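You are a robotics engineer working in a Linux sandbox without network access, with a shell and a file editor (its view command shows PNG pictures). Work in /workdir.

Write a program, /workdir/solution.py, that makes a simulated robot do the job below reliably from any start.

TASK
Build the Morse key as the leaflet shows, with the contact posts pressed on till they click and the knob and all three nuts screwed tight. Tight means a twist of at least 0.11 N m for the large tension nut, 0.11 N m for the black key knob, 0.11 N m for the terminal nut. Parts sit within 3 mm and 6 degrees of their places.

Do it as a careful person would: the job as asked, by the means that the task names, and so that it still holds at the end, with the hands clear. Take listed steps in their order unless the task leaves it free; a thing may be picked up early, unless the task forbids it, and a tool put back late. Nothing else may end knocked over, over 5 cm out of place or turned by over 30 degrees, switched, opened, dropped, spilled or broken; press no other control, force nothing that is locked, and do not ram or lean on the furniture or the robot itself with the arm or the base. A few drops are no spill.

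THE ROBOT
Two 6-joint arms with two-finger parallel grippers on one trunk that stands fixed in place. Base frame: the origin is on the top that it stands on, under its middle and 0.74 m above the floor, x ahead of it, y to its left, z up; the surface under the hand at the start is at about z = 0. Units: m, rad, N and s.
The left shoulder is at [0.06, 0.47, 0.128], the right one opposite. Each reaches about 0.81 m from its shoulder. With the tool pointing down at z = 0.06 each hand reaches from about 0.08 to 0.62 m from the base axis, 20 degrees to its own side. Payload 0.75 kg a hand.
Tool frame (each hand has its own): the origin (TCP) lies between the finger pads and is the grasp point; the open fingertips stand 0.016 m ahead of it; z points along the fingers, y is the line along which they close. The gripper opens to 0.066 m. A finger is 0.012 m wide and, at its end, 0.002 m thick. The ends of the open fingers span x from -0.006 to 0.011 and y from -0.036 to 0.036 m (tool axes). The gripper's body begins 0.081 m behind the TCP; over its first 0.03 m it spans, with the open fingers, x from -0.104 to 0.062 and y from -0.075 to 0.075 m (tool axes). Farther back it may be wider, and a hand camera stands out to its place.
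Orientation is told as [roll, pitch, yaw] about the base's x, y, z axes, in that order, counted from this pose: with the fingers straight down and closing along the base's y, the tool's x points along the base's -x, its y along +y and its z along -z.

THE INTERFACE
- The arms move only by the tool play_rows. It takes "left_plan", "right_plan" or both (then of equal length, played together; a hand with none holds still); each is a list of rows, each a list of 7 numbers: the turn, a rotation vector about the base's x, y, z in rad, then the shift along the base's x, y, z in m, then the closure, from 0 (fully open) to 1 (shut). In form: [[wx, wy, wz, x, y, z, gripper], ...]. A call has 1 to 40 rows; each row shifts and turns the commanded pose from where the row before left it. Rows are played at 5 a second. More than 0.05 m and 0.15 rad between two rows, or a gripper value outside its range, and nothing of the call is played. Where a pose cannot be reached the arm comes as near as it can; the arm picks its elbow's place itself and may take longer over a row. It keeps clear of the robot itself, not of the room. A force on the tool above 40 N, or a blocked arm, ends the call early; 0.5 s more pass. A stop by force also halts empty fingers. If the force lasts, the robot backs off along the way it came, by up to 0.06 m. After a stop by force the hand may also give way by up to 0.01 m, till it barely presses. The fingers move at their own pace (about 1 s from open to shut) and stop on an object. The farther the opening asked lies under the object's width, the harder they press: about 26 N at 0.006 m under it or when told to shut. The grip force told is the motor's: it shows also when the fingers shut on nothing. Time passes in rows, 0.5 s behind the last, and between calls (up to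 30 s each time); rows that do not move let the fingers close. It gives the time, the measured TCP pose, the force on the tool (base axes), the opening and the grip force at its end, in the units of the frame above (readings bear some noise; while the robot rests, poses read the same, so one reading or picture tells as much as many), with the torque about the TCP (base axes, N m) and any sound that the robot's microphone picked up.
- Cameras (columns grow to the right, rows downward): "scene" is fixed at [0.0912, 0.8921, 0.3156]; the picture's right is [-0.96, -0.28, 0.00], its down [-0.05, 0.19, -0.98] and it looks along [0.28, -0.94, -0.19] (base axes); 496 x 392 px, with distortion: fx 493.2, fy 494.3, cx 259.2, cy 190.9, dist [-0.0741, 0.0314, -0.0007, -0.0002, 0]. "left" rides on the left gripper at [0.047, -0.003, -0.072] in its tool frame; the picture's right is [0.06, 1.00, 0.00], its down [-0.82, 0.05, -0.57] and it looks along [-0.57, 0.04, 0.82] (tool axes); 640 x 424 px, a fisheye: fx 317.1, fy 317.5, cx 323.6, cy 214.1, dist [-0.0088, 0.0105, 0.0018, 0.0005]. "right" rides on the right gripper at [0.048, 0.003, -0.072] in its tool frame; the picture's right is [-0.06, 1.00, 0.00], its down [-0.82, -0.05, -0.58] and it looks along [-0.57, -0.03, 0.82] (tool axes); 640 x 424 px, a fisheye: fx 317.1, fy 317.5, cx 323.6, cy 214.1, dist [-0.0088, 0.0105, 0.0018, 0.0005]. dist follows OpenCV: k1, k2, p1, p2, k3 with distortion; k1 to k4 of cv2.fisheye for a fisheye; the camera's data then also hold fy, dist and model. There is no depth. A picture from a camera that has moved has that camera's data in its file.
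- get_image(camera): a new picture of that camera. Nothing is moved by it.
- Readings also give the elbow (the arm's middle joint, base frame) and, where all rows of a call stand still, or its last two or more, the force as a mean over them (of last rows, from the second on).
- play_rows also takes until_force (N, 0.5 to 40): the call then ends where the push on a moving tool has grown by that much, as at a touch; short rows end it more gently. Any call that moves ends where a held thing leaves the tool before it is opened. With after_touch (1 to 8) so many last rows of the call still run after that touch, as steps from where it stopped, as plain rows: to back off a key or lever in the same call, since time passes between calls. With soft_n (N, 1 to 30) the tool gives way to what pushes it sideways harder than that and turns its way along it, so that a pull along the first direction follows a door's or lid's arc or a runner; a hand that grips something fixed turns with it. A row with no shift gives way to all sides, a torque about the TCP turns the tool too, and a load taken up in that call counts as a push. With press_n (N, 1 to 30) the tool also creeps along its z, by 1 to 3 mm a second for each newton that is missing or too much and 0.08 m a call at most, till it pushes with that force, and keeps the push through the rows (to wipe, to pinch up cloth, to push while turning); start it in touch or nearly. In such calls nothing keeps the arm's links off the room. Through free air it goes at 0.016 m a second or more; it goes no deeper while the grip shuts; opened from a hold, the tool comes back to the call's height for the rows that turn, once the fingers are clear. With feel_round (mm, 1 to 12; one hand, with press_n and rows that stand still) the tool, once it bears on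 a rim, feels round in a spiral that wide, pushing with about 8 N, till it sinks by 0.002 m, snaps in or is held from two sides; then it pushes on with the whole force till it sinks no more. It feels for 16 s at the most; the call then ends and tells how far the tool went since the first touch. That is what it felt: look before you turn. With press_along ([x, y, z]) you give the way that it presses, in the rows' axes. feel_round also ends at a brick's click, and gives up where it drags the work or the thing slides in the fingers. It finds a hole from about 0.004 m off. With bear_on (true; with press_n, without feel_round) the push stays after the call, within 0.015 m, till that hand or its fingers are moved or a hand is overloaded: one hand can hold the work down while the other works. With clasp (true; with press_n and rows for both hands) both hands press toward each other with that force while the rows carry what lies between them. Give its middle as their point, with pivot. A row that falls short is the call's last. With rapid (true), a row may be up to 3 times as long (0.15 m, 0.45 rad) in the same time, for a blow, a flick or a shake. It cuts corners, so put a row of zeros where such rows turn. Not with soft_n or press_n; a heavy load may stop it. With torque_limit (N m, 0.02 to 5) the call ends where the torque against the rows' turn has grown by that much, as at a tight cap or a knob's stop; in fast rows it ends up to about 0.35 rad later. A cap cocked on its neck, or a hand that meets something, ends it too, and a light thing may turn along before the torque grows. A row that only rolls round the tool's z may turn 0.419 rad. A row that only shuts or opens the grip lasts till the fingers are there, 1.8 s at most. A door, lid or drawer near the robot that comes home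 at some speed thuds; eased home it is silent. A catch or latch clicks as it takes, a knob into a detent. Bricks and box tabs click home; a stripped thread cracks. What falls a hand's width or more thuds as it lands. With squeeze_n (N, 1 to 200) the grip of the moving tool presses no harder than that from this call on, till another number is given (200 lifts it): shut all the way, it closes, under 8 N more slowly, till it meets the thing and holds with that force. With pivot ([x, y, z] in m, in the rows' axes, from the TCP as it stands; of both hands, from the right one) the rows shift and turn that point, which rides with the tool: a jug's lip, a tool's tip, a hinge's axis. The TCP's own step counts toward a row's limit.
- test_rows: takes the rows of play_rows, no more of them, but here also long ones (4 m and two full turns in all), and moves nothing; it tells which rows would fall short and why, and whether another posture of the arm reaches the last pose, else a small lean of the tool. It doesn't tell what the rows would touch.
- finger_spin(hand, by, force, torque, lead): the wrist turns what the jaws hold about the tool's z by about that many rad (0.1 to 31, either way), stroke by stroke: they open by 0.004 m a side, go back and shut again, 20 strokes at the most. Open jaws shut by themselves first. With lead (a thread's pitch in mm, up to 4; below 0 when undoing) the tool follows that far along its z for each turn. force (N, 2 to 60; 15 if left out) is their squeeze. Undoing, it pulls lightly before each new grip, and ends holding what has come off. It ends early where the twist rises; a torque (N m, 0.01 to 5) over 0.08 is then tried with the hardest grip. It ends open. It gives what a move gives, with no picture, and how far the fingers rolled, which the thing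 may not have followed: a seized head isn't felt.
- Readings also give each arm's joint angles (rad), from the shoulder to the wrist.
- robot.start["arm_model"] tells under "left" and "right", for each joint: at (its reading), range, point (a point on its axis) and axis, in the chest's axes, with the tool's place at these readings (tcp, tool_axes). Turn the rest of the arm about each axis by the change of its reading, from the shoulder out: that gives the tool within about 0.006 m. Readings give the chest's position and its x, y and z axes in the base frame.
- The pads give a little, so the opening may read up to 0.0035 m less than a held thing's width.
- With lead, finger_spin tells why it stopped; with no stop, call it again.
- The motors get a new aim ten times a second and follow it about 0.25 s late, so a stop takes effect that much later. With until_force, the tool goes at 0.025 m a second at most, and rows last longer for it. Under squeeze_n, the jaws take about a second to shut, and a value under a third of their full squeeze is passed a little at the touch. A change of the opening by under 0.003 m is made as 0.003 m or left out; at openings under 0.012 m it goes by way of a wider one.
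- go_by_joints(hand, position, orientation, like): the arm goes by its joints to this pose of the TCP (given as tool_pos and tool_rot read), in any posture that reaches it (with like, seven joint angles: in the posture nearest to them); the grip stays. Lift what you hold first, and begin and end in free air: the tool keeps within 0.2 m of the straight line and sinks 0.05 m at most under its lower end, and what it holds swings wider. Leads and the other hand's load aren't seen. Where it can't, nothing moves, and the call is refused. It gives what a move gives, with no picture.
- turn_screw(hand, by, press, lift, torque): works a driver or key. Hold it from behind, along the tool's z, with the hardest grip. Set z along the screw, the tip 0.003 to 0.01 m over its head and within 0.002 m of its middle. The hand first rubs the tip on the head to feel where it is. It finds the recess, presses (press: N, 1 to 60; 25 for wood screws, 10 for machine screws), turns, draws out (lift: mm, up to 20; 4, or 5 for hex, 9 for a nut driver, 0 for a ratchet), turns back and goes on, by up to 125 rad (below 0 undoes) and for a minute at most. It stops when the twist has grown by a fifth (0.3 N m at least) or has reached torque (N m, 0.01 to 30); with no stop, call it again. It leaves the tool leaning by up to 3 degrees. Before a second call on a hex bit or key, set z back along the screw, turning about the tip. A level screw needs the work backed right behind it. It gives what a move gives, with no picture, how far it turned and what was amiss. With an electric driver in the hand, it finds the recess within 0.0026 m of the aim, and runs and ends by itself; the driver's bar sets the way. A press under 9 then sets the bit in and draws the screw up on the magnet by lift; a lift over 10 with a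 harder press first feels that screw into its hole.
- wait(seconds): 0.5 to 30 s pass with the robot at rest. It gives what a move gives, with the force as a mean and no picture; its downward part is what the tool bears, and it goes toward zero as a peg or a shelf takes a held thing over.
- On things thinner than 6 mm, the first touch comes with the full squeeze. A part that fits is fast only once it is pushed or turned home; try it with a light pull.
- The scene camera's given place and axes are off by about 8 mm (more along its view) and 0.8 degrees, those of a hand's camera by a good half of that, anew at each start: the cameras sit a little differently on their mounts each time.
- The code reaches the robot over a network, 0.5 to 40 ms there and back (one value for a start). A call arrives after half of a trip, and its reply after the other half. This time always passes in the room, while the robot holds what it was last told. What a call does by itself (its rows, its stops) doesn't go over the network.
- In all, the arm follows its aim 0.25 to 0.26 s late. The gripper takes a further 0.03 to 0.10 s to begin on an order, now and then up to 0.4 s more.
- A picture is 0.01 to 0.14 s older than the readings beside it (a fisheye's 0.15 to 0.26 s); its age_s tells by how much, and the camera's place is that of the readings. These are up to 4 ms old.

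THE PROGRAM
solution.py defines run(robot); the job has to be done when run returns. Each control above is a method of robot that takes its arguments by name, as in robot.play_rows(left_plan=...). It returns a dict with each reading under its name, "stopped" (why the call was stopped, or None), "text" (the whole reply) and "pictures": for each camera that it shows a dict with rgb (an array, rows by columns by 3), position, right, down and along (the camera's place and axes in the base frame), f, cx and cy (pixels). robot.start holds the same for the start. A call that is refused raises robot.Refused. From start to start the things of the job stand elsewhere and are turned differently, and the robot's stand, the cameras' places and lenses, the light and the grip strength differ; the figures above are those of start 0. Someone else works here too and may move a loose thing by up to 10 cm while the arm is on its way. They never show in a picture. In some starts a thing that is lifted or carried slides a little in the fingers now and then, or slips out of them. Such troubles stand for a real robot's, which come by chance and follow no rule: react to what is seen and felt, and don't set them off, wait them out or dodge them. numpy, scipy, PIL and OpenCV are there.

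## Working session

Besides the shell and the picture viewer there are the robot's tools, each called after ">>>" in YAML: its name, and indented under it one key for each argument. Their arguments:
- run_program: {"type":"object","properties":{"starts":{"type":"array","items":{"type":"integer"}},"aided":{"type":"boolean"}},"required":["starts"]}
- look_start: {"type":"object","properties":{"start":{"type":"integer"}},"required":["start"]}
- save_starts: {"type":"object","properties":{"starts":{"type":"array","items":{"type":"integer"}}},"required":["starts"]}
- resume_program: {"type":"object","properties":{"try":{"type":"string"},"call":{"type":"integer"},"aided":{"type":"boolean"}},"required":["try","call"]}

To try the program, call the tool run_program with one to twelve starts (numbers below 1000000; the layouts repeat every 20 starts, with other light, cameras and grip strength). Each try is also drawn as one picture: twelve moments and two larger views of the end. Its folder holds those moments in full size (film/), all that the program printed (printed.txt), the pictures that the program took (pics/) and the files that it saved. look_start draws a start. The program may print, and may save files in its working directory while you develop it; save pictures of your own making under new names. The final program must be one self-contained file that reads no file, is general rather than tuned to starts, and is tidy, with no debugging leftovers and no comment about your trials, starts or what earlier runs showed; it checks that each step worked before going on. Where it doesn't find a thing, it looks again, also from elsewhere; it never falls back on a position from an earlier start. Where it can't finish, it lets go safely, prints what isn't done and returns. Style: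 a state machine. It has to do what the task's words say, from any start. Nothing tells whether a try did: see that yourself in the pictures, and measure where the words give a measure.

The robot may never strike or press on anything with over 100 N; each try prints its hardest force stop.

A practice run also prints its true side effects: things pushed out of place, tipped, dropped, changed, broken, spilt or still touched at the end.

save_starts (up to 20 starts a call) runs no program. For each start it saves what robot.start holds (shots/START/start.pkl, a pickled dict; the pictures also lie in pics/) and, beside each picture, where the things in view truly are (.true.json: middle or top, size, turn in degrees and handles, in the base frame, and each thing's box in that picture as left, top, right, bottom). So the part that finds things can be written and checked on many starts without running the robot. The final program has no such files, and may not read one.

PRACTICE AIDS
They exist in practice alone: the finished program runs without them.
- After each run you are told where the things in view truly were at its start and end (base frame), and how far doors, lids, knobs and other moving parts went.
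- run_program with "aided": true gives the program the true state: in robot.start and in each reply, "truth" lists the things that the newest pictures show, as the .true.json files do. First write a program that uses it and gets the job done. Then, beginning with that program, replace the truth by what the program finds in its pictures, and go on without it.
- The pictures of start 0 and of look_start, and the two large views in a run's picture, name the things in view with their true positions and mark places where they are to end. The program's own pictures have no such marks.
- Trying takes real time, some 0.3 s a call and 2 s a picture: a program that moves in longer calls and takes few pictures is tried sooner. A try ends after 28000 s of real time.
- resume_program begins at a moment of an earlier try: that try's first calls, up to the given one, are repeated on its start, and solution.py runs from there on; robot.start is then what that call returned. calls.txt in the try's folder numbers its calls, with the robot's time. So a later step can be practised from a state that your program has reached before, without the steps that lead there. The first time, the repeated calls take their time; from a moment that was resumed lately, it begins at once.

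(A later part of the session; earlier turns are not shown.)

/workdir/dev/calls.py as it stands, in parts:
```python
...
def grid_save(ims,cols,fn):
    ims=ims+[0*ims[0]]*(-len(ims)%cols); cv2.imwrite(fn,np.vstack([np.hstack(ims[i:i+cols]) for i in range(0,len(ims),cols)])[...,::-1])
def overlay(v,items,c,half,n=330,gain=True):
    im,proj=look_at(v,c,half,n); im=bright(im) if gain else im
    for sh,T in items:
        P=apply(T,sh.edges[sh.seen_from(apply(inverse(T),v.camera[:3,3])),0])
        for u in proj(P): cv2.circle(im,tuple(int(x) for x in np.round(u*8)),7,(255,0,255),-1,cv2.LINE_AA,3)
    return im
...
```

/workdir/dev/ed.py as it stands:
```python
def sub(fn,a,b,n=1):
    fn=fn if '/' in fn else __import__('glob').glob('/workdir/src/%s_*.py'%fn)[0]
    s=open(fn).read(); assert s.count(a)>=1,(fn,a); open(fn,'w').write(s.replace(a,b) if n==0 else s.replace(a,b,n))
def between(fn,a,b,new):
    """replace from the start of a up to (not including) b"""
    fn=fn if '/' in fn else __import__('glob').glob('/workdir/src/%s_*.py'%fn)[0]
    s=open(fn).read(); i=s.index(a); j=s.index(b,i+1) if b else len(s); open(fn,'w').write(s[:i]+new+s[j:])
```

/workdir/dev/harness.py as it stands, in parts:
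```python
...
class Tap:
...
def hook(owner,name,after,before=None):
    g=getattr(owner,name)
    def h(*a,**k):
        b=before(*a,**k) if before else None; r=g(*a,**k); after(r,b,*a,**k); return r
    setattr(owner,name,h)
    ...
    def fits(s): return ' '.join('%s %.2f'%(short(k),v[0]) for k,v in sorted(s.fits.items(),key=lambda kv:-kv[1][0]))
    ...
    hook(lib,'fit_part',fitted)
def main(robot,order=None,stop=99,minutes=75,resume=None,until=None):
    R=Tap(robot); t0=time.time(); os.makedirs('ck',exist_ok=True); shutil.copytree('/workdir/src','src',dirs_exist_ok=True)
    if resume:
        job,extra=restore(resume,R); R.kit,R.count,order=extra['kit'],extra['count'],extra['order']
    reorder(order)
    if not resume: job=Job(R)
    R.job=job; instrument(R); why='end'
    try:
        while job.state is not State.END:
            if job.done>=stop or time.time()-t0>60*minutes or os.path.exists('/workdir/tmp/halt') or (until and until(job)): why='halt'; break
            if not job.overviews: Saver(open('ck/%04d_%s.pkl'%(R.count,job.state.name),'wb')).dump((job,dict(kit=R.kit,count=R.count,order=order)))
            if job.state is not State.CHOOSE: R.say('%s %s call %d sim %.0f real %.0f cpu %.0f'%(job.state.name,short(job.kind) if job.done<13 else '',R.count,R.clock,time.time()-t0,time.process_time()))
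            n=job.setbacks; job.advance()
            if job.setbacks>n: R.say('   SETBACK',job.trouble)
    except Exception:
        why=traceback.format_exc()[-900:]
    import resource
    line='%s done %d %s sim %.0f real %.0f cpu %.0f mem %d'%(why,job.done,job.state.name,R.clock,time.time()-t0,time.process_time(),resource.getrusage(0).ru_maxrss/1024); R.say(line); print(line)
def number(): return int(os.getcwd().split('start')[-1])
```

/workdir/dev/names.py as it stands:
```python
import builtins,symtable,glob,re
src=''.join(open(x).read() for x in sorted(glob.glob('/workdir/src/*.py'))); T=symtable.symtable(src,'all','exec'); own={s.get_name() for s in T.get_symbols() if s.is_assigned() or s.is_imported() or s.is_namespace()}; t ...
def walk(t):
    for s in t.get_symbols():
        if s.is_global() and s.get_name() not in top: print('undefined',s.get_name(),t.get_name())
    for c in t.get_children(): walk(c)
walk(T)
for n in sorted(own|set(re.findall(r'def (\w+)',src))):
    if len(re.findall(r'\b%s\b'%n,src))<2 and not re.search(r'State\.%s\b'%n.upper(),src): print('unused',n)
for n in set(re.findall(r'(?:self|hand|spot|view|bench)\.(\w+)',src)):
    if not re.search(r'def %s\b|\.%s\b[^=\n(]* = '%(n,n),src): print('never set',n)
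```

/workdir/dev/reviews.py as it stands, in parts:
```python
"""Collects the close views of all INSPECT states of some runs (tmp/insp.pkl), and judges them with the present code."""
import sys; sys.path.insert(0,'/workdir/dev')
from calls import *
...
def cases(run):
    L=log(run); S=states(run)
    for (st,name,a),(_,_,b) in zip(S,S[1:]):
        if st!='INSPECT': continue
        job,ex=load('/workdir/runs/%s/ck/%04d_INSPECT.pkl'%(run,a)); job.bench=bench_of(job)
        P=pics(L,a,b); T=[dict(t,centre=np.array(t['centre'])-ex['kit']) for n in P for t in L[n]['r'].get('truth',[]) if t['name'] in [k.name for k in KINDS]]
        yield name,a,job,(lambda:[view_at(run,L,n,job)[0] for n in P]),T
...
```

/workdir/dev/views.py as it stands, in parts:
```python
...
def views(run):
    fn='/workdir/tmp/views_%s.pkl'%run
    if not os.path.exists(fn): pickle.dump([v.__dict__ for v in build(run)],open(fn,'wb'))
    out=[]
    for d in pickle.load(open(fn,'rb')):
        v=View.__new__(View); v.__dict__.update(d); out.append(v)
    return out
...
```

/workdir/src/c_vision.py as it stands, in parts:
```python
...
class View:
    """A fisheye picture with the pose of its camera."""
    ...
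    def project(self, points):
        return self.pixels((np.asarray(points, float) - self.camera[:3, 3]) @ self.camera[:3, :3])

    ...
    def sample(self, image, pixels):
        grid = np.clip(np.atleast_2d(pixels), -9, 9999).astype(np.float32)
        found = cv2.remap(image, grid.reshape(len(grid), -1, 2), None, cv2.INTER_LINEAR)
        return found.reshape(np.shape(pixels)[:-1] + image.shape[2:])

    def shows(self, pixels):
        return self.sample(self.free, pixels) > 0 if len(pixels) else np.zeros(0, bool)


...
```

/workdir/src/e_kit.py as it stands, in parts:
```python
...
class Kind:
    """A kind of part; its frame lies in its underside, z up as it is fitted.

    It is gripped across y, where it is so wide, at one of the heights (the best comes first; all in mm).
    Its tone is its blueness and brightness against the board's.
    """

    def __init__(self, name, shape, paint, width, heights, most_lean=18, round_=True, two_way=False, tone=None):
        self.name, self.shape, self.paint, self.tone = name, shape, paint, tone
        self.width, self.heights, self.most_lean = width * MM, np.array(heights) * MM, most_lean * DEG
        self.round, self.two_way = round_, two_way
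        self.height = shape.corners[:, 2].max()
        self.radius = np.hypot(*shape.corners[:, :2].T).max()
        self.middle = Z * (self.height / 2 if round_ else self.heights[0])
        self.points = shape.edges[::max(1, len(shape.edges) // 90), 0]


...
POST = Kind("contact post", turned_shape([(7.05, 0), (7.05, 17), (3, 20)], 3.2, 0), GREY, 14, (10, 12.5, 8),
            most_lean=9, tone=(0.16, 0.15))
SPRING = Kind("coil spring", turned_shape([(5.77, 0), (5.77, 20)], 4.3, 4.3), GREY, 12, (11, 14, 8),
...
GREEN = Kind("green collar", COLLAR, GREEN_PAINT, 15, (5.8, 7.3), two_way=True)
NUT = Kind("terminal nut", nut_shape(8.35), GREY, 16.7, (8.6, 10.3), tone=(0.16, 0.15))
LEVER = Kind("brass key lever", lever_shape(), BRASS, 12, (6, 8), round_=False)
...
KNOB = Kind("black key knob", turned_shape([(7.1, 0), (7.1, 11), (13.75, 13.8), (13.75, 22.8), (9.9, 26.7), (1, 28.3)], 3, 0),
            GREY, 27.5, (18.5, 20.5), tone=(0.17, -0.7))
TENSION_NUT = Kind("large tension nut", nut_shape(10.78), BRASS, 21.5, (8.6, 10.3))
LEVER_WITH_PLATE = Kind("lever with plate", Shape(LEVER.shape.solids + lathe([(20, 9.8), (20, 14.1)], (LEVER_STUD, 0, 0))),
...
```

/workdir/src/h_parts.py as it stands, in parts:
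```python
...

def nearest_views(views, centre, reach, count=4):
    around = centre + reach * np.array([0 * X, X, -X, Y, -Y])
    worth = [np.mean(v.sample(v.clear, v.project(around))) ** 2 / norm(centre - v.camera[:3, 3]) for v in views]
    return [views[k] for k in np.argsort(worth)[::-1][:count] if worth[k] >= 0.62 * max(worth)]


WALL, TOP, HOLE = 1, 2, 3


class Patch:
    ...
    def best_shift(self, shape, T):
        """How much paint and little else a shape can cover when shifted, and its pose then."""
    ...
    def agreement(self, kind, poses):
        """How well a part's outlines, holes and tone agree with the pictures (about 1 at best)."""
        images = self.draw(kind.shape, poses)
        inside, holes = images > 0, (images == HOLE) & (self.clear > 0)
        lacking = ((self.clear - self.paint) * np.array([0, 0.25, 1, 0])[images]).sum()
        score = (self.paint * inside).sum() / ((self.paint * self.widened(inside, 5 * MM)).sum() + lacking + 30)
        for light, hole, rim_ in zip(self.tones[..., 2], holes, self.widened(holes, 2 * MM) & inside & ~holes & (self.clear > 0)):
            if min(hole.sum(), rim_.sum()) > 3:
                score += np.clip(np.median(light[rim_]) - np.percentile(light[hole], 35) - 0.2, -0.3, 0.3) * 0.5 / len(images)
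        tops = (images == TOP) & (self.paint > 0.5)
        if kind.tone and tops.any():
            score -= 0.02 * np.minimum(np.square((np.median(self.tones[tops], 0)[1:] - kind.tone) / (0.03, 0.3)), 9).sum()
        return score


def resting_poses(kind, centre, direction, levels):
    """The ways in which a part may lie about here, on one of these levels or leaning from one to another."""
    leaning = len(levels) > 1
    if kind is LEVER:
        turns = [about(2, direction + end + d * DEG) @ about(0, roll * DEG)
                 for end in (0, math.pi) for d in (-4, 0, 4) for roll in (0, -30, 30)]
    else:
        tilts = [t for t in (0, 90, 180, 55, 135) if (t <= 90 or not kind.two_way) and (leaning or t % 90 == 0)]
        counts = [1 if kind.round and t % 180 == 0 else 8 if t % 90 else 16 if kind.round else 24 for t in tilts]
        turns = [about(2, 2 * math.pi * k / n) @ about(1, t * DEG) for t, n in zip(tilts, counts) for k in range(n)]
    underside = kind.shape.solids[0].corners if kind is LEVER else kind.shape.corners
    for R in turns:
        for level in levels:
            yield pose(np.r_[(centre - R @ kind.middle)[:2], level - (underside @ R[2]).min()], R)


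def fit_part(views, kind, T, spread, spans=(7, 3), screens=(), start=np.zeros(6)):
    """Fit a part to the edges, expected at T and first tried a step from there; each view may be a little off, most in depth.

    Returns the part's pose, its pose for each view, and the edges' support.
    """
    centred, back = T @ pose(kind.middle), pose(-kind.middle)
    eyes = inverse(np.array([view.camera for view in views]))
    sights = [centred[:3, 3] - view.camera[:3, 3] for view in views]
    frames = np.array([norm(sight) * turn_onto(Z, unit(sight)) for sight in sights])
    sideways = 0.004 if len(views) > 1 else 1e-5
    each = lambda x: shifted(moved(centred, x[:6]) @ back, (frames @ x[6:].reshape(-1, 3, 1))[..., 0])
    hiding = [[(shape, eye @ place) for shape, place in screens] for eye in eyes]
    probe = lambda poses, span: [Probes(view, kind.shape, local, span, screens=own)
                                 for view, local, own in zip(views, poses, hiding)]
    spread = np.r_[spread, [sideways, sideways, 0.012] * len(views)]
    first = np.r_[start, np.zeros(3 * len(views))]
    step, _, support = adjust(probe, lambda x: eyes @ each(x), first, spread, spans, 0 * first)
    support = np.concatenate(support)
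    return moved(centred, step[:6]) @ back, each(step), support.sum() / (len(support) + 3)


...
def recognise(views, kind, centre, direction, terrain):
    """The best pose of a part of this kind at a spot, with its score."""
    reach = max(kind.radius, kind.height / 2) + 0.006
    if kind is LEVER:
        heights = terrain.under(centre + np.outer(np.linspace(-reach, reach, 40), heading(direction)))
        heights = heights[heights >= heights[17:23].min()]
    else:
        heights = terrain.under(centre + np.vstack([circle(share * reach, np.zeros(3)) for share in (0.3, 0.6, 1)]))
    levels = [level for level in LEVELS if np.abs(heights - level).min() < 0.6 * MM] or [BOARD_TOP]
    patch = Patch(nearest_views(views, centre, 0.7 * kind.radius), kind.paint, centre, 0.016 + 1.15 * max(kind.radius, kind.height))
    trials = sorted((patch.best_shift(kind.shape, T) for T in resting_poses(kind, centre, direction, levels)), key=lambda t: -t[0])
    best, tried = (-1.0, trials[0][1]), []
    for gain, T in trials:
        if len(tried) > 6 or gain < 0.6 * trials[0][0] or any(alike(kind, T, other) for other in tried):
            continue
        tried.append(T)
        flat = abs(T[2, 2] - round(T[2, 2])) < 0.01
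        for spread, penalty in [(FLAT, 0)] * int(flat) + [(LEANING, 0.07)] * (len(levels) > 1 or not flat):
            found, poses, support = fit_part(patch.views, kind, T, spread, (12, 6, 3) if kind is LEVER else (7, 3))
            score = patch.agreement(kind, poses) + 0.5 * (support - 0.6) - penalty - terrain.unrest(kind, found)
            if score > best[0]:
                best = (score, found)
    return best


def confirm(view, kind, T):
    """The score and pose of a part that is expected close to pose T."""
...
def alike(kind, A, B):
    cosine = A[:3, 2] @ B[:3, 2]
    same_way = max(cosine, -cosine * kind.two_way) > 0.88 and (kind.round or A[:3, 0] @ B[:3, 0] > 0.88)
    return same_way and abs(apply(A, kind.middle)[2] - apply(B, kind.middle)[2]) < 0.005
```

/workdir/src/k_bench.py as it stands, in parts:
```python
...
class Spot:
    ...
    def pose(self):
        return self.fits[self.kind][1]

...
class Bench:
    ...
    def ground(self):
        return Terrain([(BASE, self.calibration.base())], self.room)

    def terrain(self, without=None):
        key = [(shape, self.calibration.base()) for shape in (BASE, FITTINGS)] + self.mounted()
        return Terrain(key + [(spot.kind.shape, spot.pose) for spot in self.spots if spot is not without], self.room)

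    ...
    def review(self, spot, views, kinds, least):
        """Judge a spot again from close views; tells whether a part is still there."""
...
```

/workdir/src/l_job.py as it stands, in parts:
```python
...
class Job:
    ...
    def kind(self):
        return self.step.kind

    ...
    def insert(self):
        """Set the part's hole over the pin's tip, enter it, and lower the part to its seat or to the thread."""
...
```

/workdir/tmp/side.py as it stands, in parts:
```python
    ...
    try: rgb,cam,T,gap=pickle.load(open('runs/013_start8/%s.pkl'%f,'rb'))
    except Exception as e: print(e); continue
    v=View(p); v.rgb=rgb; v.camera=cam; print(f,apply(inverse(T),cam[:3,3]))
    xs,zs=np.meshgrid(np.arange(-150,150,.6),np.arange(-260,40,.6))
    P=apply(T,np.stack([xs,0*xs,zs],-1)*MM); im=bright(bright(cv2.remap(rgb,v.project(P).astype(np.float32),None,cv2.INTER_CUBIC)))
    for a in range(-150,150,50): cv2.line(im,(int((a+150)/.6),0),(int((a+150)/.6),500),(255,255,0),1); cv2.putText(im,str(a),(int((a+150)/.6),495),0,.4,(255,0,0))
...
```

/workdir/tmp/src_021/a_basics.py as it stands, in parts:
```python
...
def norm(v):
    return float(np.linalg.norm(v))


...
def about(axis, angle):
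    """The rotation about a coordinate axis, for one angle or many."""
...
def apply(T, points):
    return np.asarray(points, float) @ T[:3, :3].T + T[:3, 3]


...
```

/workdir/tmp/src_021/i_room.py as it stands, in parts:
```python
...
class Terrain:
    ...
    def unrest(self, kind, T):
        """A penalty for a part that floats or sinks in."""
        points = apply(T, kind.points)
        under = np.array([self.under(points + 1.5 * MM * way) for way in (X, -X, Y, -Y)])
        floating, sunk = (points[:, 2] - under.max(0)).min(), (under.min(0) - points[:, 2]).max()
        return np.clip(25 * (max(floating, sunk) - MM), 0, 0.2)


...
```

View /workdir/tmp/o.png

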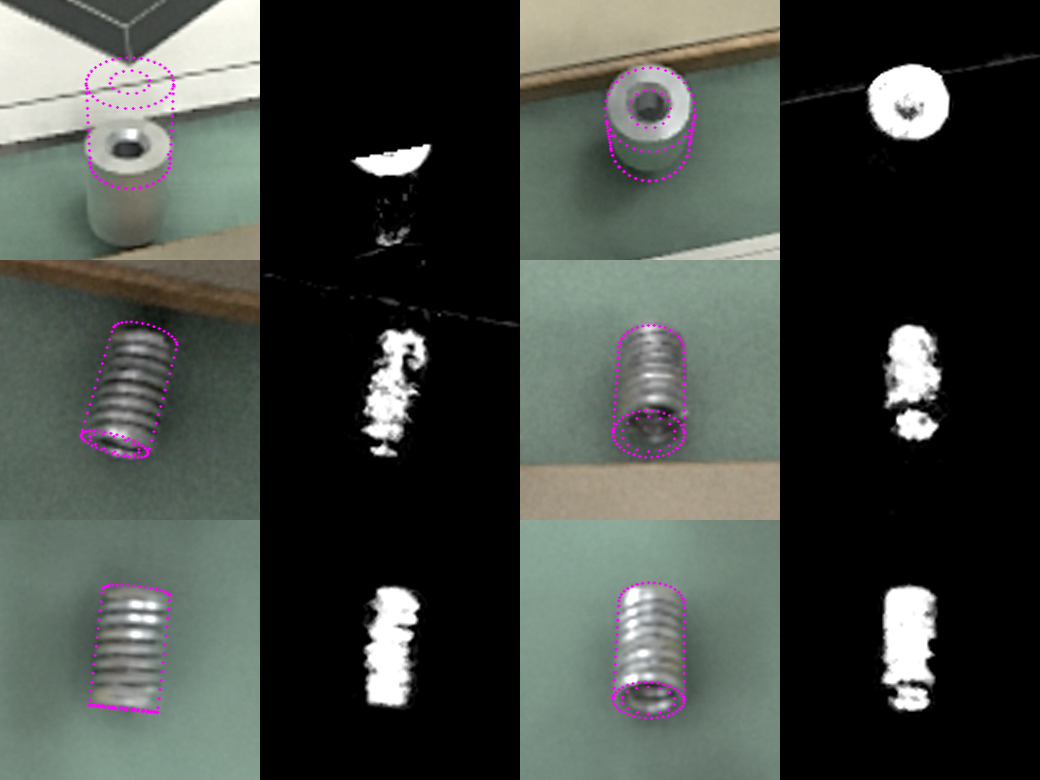

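```bash
cd /workdir; python - <<'EOF'
import sys; sys.path.insert(0,'/workdir/dev')
from ed import *
between('h','def nearest_views(','\n\nWALL, TOP','''def nearest_views(views, centre, reach):
    """The two to four views that show a spot best."""
    around = centre + reach * np.array([0 * X, X, -X, Y, -Y])
    shown = [np.mean(2 * v.sample(v.clear, v.project(around)) + v.shows(v.project(around))) for v in views]
    worth = [share ** 2 / norm(centre - view.camera[:3, 3]) for share, view in zip(shown, views)]
    return [views[k] for k, least in zip(np.argsort(worth)[::-1], (0, 0.02, 0.62, 0.62)) if worth[k] >= least * max(worth)]
''')
sub('h','''        lacking = ((self.clear - self.paint) * np.array([0, 0.25, 1, 0])[images]).sum()''','''        lacking = ((self.clear - self.paint) * np.array([0, 0.25, 0.35 if kind is SPRING else 1, 0])[images]).sum()''')
sub('h','''        tilts = [t for t in (0, 90, 180, 55, 135) if (t <= 90 or not kind.two_way) and (leaning or t % 90 == 0)]
        counts = [1 if kind.round and t % 180 == 0 else 8 if t % 90 else 16 if kind.round else 24 for t in tilts]
''','''        tilts = [0, 64 if kind is KNOB else 90, 180] + ([90, 135] if kind is KNOB else [55, 135]) * leaning
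        tilts = [t for t in tilts if t <= 90 or not kind.two_way]
        counts = [1 if kind.round and t % 180 == 0 else 8 if t in (55, 135) else 16 if kind.round else 24 for t in tilts]
''')
sub('e','GREY, 16.7, (8.6, 10.3)','GREY, 16.7, (8.6, 10.3, 6.2)')
sub('e','BRASS, 21.5, (8.6, 10.3)','BRASS, 21.5, (8.6, 10.3, 6.2)')
EOF
(python dev/reviews.py 021_start0,021_start4,021_start5,021_start6,021_start8,021_start10 > tmp/pa.txt 2>&1 &  python dev/reviews.py 021_start11,021_start12,021_start13,021_start14,021_start18,021_start19 > tmp/pb.txt 2>&1; wait); cat tmp/pa.txt tmp/pb.txt | grep -v nothing; (python dev/replay.py 021_start{0,4,5,6,8,10} > tmp/pa.txt 2>&1 &  python dev/replay.py 021_start{11,12,13,14,18,19} > tmp/pb.txt 2>&1; wait); cat tmp/pa.txt tmp/pb.txt | grep -v passes
```

```text
021_start5 red 157 red t0/0 [1.3 -3.4 -0.2] red 1.03
021_start6 post 48 post t90/90 [-1.2 -3.4 0.0] post 0.81 spring 0.70 nut 0.68 bush 0.58 knob 0.41
021_start11 post 102 post t132/143 [0.1 -1.3 -0.7] spring 0.52 post 0.47 bush 0.43 nut 0.41
021_start12 knob 520 knob t65/90 [0.5 -0.5 -1.0] nut 0.39 knob 0.37 post 0.25
021_start13 post 37 post t179/180 [4.8 -0.9 10.1] spring 0.63 post 0.59 nut 0.36 bush 0.21
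021_start18 spring 30 spring t89/90 [1.2 -1.2 -0.3] spring 0.61 nut 0.51 post 0.45 bush 0.42
021_start18 lever 93 lever t35/29 [-0.4 -1.4 -1.2] lever 0.96 tnut 0.38 cradle 0.35
021_start19 nut 263 nut t0/0 [-0.4 2.4 -0.5] nut 1.03 post 0.59 spring 0.51 bush 0.44
021_start0 13 spots 1 robot [-367 -31]
   post   [39 176] t90 Lstand 9.6(0,-42>48)@0,150 Lfit 0.1(0,0>0)  BAD contact post [1.7 3.4 0. ] tilt 90/91
021_start4 13 spots 1 robot [-366 69]
   post   [115 -132] t89 Rlay 18.3(0,-5>-5)@78,-111 Rstand 10.3(0,-36>54)@-84,-120 Rfit 0.1(0,0>0) 
   post   [113 37] t90 Rlay 21.2(-9,0>0)@50,-81 Rstand 10.5(0,-42>48)@0,-90 Rfit 0.0(0,0>0) 
   nut    [-172 37] t179 Rlay 21.3(0,-35>53)@-89,-116 Rstand 10.6(0,-36>54)@-112,0 Rfit 0.6(0,6>6) 
021_start5 13 spots 1 robot [-318 68]
   post   [175 -60] t89 Rlay 26.2(-19,5>5n)@112,-19 Rstand 10.4(0,-42>48)@84,-90 Rfit 0.3(0,-3>-3)  BAD contact post [ 3.7 -2.1  0.1] tilt 89/90
   post   [150 -127] t46 Rfit 6.1(-7,-39>6n)  BAD contact post [ 0.8 -5.7  0.7] tilt 46/143
021_start6 13 spots 1 robot [-312 70]
   red    [-62 -299] t89 Rstand 11.9(9,54>-36)@0,-150 Rfit 0.0(0,0>0)  BAD red collar [ 0.9 -0.2  2.5] tilt 89/0
021_start8 13 spots 1 robot [-315 -30]
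   post   [161 77] t89 Llay 41.2(19,0>0n)@22,141 Lstand 10.1(0,-42>48)@-28,90 Lfit 0.0(0,0>0) 
   tnut   [-155 54] t90 Llay 18.1(0,-5>-6)@-89,86 Lstand 9.5(0,48>-42)@-84,90 Lfit 0.0(0,0>0) 
021_start10 13 spots 1 robot [-365 -29]
   post   [105 11] t90 Llay 21.7(-9,0>0)@50,81 Lstand 10.0(0,-42>48)@28,90 Lfit 0.3(0,-3>-3) 
   post   [105 -122] t90 Rlay 18.9(0,-5>-6)@-45,-90 Lstand 10.4(0,-42>48)@28,90 Lfit 0.3(0,6>6) 
021_start11 13 spots 1 robot [-313 70]
   post   [160 200] t89 Lstand 16.3(-9,-29>59)@-84,90 Rfit 0.3(0,-3>-3)  BAD contact post [ 1.9  1.2 -2.9] tilt 89/143
   post   [98 128] t89 Llay 18.7(0,-12>-12)@-47,84 Rstand 10.0(0,-42>48)@0,90 Rfit 0.0(0,0>0) 
021_start12 14 spots 1 robot [-370 -80]
   extra spring 0.39 [-210 353 7]
   post   [77 76] t90 Llay 19.2(0,23>24)@-8,84 Lstand 9.9(0,-42>48)@0,90 Lfit 0.3(0,6>6) 
   spring [-33 333] t89 Lstand 33.0(-9,41>-48)@28,210 Lfit 1.0(0,0>0) 
   green  [52 312] t89 Llay 25.6(-9,24>24n)@53,214 Lstand 10.6(0,-36>54)@84,240 Lfit 0.0(0,0>0) 
   nut    [-137 191] t90 Lstand 9.9(0,48>-42)@-112,150 Lfit 0.3(0,6>6)  BAD terminal nut [0.9 1.7 1.4] tilt 90/0
   knob   [165 -317] t66 Rfit 4.6(-9,48>-18)  BAD black key knob [0.9 0.1 0.2] tilt 66/90
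021_start13 13 spots 1 robot [-316 -28]
   post   [152 146] t179 Llay 21.8(0,-36>53)@92,275 Lstand 10.7(0,-36>54)@-28,90 Lfit 0.0(0,0>0) 
021_start14 13 spots 1 robot [-365 15]
021_start18 13 spots 1 robot [-317 122]
   spring [-157 109] t0 Rfit 1.0(0,0>0)  BAD coil spring [2.9 1.2 4. ] tilt 0/90
   nut    [-164 227] t179 Llay 21.1(0,-36>53)@-89,183 Rstand 9.7(0,42>-48)@-56,90 Rfit 0.0(0,0>0) 
   nut    [-133 56] t89 Rstand 9.6(0,-35>54)@-112,-30 Rfit 0.0(0,0>0)  BAD terminal nut [ 0.2 -1.5  1.4] tilt 89/0
021_start19 13 spots 1 robot [-317 -26]
   post   [62 -76] t90 Rlay 18.9(0,23>24)@-33,81 Lstand 10.2(0,-42>48)@-28,90 Lfit 0.0(0,0>0) 
```

```bash
cd /workdir; python - <<'EOF'
import sys; sys.path.insert(0,'/workdir/dev')
from ed import *
sub('h','''[0, 64 if kind is KNOB else 90, 180] + ([90, 135] if kind is KNOB else [55, 135]) * leaning''','''[0, 90, 180] + [64] * (kind is KNOB) + [55, 135] * leaning''')
EOF
cat > tmp/o7.py <<'EOF'
import sys; sys.path.insert(0,'/workdir/dev')
from reviews import *
ims=[]
hook(Patch,'agreement',lambda r,b,p,k,P:print('  agree %.2f'%r,'unrest %.2f'%g.unrest(k,P[0])))
hook(lib,'fit_part',lambda r,b,V,k,T,sp,*a:print('fit %.2f'%r[2],len(V),lie(k,T),'>',lie(k,r[0]),sp is FLAT,end=''))
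for run,call in(('021_start13',37),('021_start11',102)):
    for name,a,job,views,T in cases(run):
        if a!=call: continue
        s=job.spot; job.bench.spots=[s]; V=views(); g=job.bench.ground(); print(f(s.centre*1e3)); job.bench.review(s,V,[POST],0.2); k=POST; P=s.fits[k][1]
        print([(f(t['centre']*1e3),t['tilt']) for t in T if t['name']==k.name],f(job.bench.leaflet[:3,3]*1e3))
        for v in V:
            ims.append(overlay(v,[(k.shape,P)],apply(P,k.middle),.022,260)); w=View.__new__(View); vars(w).update(vars(v)); w.rgb=np.dstack([v.paints[GREY]*v.clear,v.paints[GREY]*v.clear,np.maximum(v.paints[GREY],150-150*v.clear)]); ims.append(overlay(w,[],apply(P,k.middle),.022,260,False))
grid_save(ims,4,'/workdir/tmp/o.png')
EOF
python tmp/o7.py
```

```text
[152.6 146.2 10.1]
fit 0.53 2 [153.8 145.6 20.0] t0 d0 > [154.1 145.6 19.9] t0 d49 True  agree 0.65 unrest 0.20
fit 0.53 2 [153.8 145.6 20.0] t0 d0 > [154.2 145.6 19.2] t0 d95 False  agree 0.65 unrest 0.20
fit 0.53 2 [156.8 145.0 20.0] t180 d0 > [156.8 145.1 20.1] t180 d-154 True  agree 0.83 unrest 0.20
fit 0.42 2 [156.8 145.0 20.0] t180 d0 > [157.3 145.3 22.2] t176 d19 False  agree 0.80 unrest 0.20
fit 0.37 2 [153.2 143.8 19.9] t135 d90 > [151.8 143.6 20.8] t134 d98 False  agree 0.66 unrest 0.20
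fit 0.32 2 [153.2 146.8 19.9] t135 d-90 > [154.4 148.0 18.8] t142 d-81 False  agree 0.62 unrest 0.19
fit 0.39 2 [157.4 146.2 19.9] t135 d0 > [156.8 146.0 20.3] t131 d-4 False  agree 0.60 unrest 0.20
fit 0.29 2 [158.0 146.2 21.5] t55 d0 > [158.6 146.1 22.9] t52 d-1 False  agree 0.64 unrest 0.20
fit 0.36 2 [155.0 143.8 19.9] t135 d-45 > [155.7 143.6 20.4] t131 d-35 False  agree 0.59 unrest 0.20
[('[48.0 -75.0 17.0]', 91), ('[152.0 146.0 10.0]', 180), ('[48.0 -75.0 17.0]', 91), ('[152.0 146.0 10.0]', 180)] [176.6 19.8 0.0]
[160.0 199.7 7.0]
fit 0.34 2 [158.2 197.9 11.5] t55 d-135 > [158.0 198.7 11.1] t59 d-129 False  agree 0.65 unrest 0.00
fit 0.30 2 [158.8 195.5 17.1] t90 d23 > [159.1 195.1 17.0] t90 d20 True  agree 0.57 unrest 0.20
fit 0.29 2 [158.8 195.5 17.1] t90 d23 > [159.4 195.2 16.5] t87 d20 False  agree 0.54 unrest 0.20
fit 0.38 2 [158.8 197.9 9.9] t135 d180 > [158.1 197.7 9.3] t133 d-177 False  agree 0.64 unrest 0.03
fit 0.27 2 [154.6 191.9 19.9] t135 d180 > [153.3 191.6 19.3] t133 d-178 False  agree 0.54 unrest 0.20
fit 0.25 2 [156.4 194.3 17.1] t90 d-158 > [156.4 194.0 17.0] t90 d-163 True  agree 0.56 unrest 0.20
fit 0.28 2 [156.4 194.3 17.1] t90 d-158 > [156.5 194.3 16.5] t95 d-161 False  agree 0.58 unrest 0.20
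fit 0.34 2 [161.8 198.5 11.5] t55 d0 > [160.9 197.8 11.5] t62 d1 False  agree 0.57 unrest 0.01
fit 0.31 2 [160.6 199.1 9.9] t135 d45 > [160.2 197.7 11.1] t137 d46 False  agree 0.51 unrest 0.01
[('[-42.0 0.0 38.0]', 0), ('[158.0 199.0 10.0]', 143), ('[-42.0 0.0 38.0]', 0), ('[158.0 199.0 10.0]', 143)] [168.5 -1.3 0.0]
```

View /workdir/tmp/o.png

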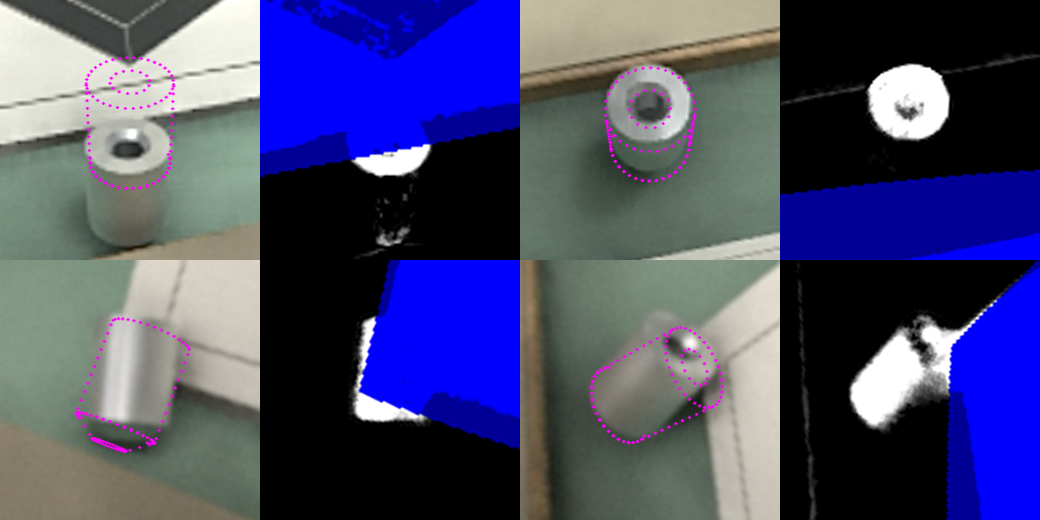

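```bash
cd /workdir; python - <<'EOF'
import sys; sys.path.insert(0,'/workdir/dev')
from ed import *
between('h','def resting_poses(','def fit_part(','''def resting_poses(kind, centre, direction, levels):
    """The ways in which a part may lie about here, each with whether it then rests on one level alone."""
    if kind is LEVER:
        turns = [(about(2, direction + end + d * DEG) @ about(0, roll * DEG), roll == 0)
                 for end in (0, math.pi) for d in (-4, 0, 4) for roll in (0, -30, 30)]
    else:
        tilts = {tilt: 16 if kind.round else 24 for tilt in kind.rests}
        if len(levels) > 1:
            tilts.update({tilt: 12 for tilt in (25, 55, 125, 155) if tilt < max(kind.rests)})
        turns = [(about(2, math.tau * k / count) @ about(1, tilt * DEG), tilt in kind.rests)
                 for tilt, count in tilts.items() for k in range(1 if kind.round and tilt % 180 == 0 else count)]
    underside = kind.shape.solids[0].corners if kind is LEVER else kind.shape.corners
    for (R, flat), level in itertools.product(turns, levels):
        yield pose(np.r_[(centre - R @ kind.middle)[:2], level - (underside @ R[2]).min()], R), flat


''')
between('h','    trials = sorted((patch.best_shift','    return best\n\n\ndef confirm','''    trials = []
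    for T, flat in resting_poses(kind, centre, direction, levels):
        gain, T = patch.best_shift(kind.shape, T)
        trials.append((gain - 2 * abs(gain) * terrain.unrest(kind, T) - 0.1 * abs(gain) * (not flat), T, flat))
    trials.sort(key=lambda trial: -trial[0])
    best, tried = (-1.0, trials[0][1]), []
    for gain, T, flat in trials:
        if len(tried) > 8 or gain < 0.55 * trials[0][0] or any(alike(kind, T, other) for other in tried):
            continue
        tried.append(T)
        for spread, penalty in [(FLAT, 0)] * flat + [(LEANING, 0.07)] * (len(levels) > 1 or not flat):
            found, poses, support = fit_part(patch.views, kind, T, spread, (12, 6, 3) if kind is LEVER else (8, 5, 3))
            score = patch.agreement(kind, poses) + 0.5 * (support - 0.6) - penalty - terrain.unrest(kind, found)
            if score > best[0]:
                best = (score, found)
''')
sub('e','two_way=False, tone=None):','two_way=False, tone=None, rests=()):')
sub('e','''        self.round, self.two_way = round_, two_way
''','''        self.round, self.two_way, self.rests = round_, two_way, (0, 90) + (180,) * (not two_way) + rests
''')
sub('e','most_lean=9, tone=(0.16, 0.15))','most_lean=9, tone=(0.16, 0.15), rests=(143,))')
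sub('e','tone=(0.17, -0.7))','tone=(0.17, -0.7), rests=(64,))')
sub('e',"    Its tone is its blueness and brightness against the board's.\n","    Its tone is its blueness and brightness against the board's; it may rest upright, on its side, head down or tilted.\n")
EOF
(time python dev/reviews.py 021_start0,021_start4,021_start5,021_start6,021_start8,021_start10 > tmp/pa.txt 2>&1 &  python dev/reviews.py 021_start11,021_start12,021_start13,021_start14,021_start18,021_start19 > tmp/pb.txt 2>&1; wait); cat tmp/pa.txt tmp/pb.txt | grep -v nothing; time (python dev/replay.py 021_start{0,4,5,6,8,10} > tmp/pa.txt 2>&1 &  python dev/replay.py 021_start{11,12,13,14,18,19} > tmp/pb.txt 2>&1; wait); cat tmp/pa.txt tmp/pb.txt | grep -E "start|BAD|extra|MISS"
```

```text
021_start5 red 157 red t0/0 [1.3 -3.4 -0.2] red 1.03
021_start6 post 48 post t90/90 [-1.2 -3.4 0.0] post 0.80 nut 0.77 spring 0.69 bush 0.57 knob 0.39
021_start18 spring 30 spring t89/90 [1.0 -1.1 -0.3] spring 0.61 nut 0.51 post 0.44 bush 0.41
021_start18 lever 93 lever t35/29 [-0.4 -1.4 -1.2] lever 0.96 tnut 0.39 cradle 0.28
021_start19 nut 263 nut t0/0 [-0.4 2.4 -0.5] nut 1.03 post 0.73 spring 0.50 bush 0.44
021_start0 13 spots 1 robot [-367 -31]
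   post   [39 176] t90 Lstand 9.6(0,-42>48)@0,150 Lfit 0.1(0,0>0)  BAD contact post [1.7 3.3 0. ] tilt 90/91
   post   [166 -40] t143 Rlay 19.1(0,35>-17)@-45,-90 Lstand 10.4(0,-42>48)@28,90 Lfit 0.3(0,6>6)  BAD contact post [ 2.9 -0.4  2.8] tilt 143/90
021_start4 13 spots 1 robot [-366 69]
021_start5 13 spots 1 robot [-318 68]
   post   [176 -57] t90 Rlay 41.2(19,-17>-17n)@112,-49 Rstand 10.7(0,-36>54)@56,-90 Rfit 0.0(0,0>0)  BAD contact post [4.7 0.7 0.1] tilt 90/90
021_start6 13 spots 1 robot [-312 70]
021_start8 13 spots 1 robot [-315 -30]
021_start10 13 spots 1 robot [-365 -29]
021_start11 13 spots 1 robot [-313 70]
021_start12 14 spots 1 robot [-370 -80]
   extra spring 0.42 [-210 353 7]
021_start13 13 spots 1 robot [-316 -28]
021_start14 13 spots 1 robot [-365 15]
021_start18 13 spots 1 robot [-317 122]
   spring [-157 109] t0 Rfit 1.0(0,0>0)  BAD coil spring [2.7 1.2 4. ] tilt 0/90
   nut    [-163 227] t0 Rfit 0.7(0,6>6)  BAD terminal nut [ 0.7 -0.2 -0.5] tilt 0/180
021_start19 13 spots 1 robot [-317 -26]
   post   [63 -78] t90 Rstand 9.7(0,-42>48)@56,-90 Rfit 0.1(0,0>0)  BAD contact post [ 1.7 -3.6  0. ] tilt 90/91
real	0m55.445s
user	0m54.626s
sys	0m0.349s

real	2m58.460s
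user	5m28.283s
sys	0m0.319s
```

```bash
cd /workdir; python - <<'EOF'
import sys; sys.path.insert(0,'/workdir/dev')
from ed import *
H='/workdir/dev/harness.py'
sub(H,"""    except Exception:
        why=traceback.format_exc()[-900:]
""","""    except Exception as e:
        why=traceback.format_exc()[-900:]
        if isinstance(e,(NameError,TypeError,AttributeError)): open('/workdir/tmp/halt','w')
""")
sub(H,'minutes=75','minutes=110')
EOF
rm -f tmp/halt; cat > solution.py <<'EOF'
import sys; sys.path.insert(0,'/workdir/dev')
from harness import *
def run(robot):
    main(robot,order={21:[4,6],22:[0,1,2,3,8,9,10,11,12]}.get(number()))
EOF
python dev/names.py
```

```text
unused run
never set SIZE
never set CORNER
```

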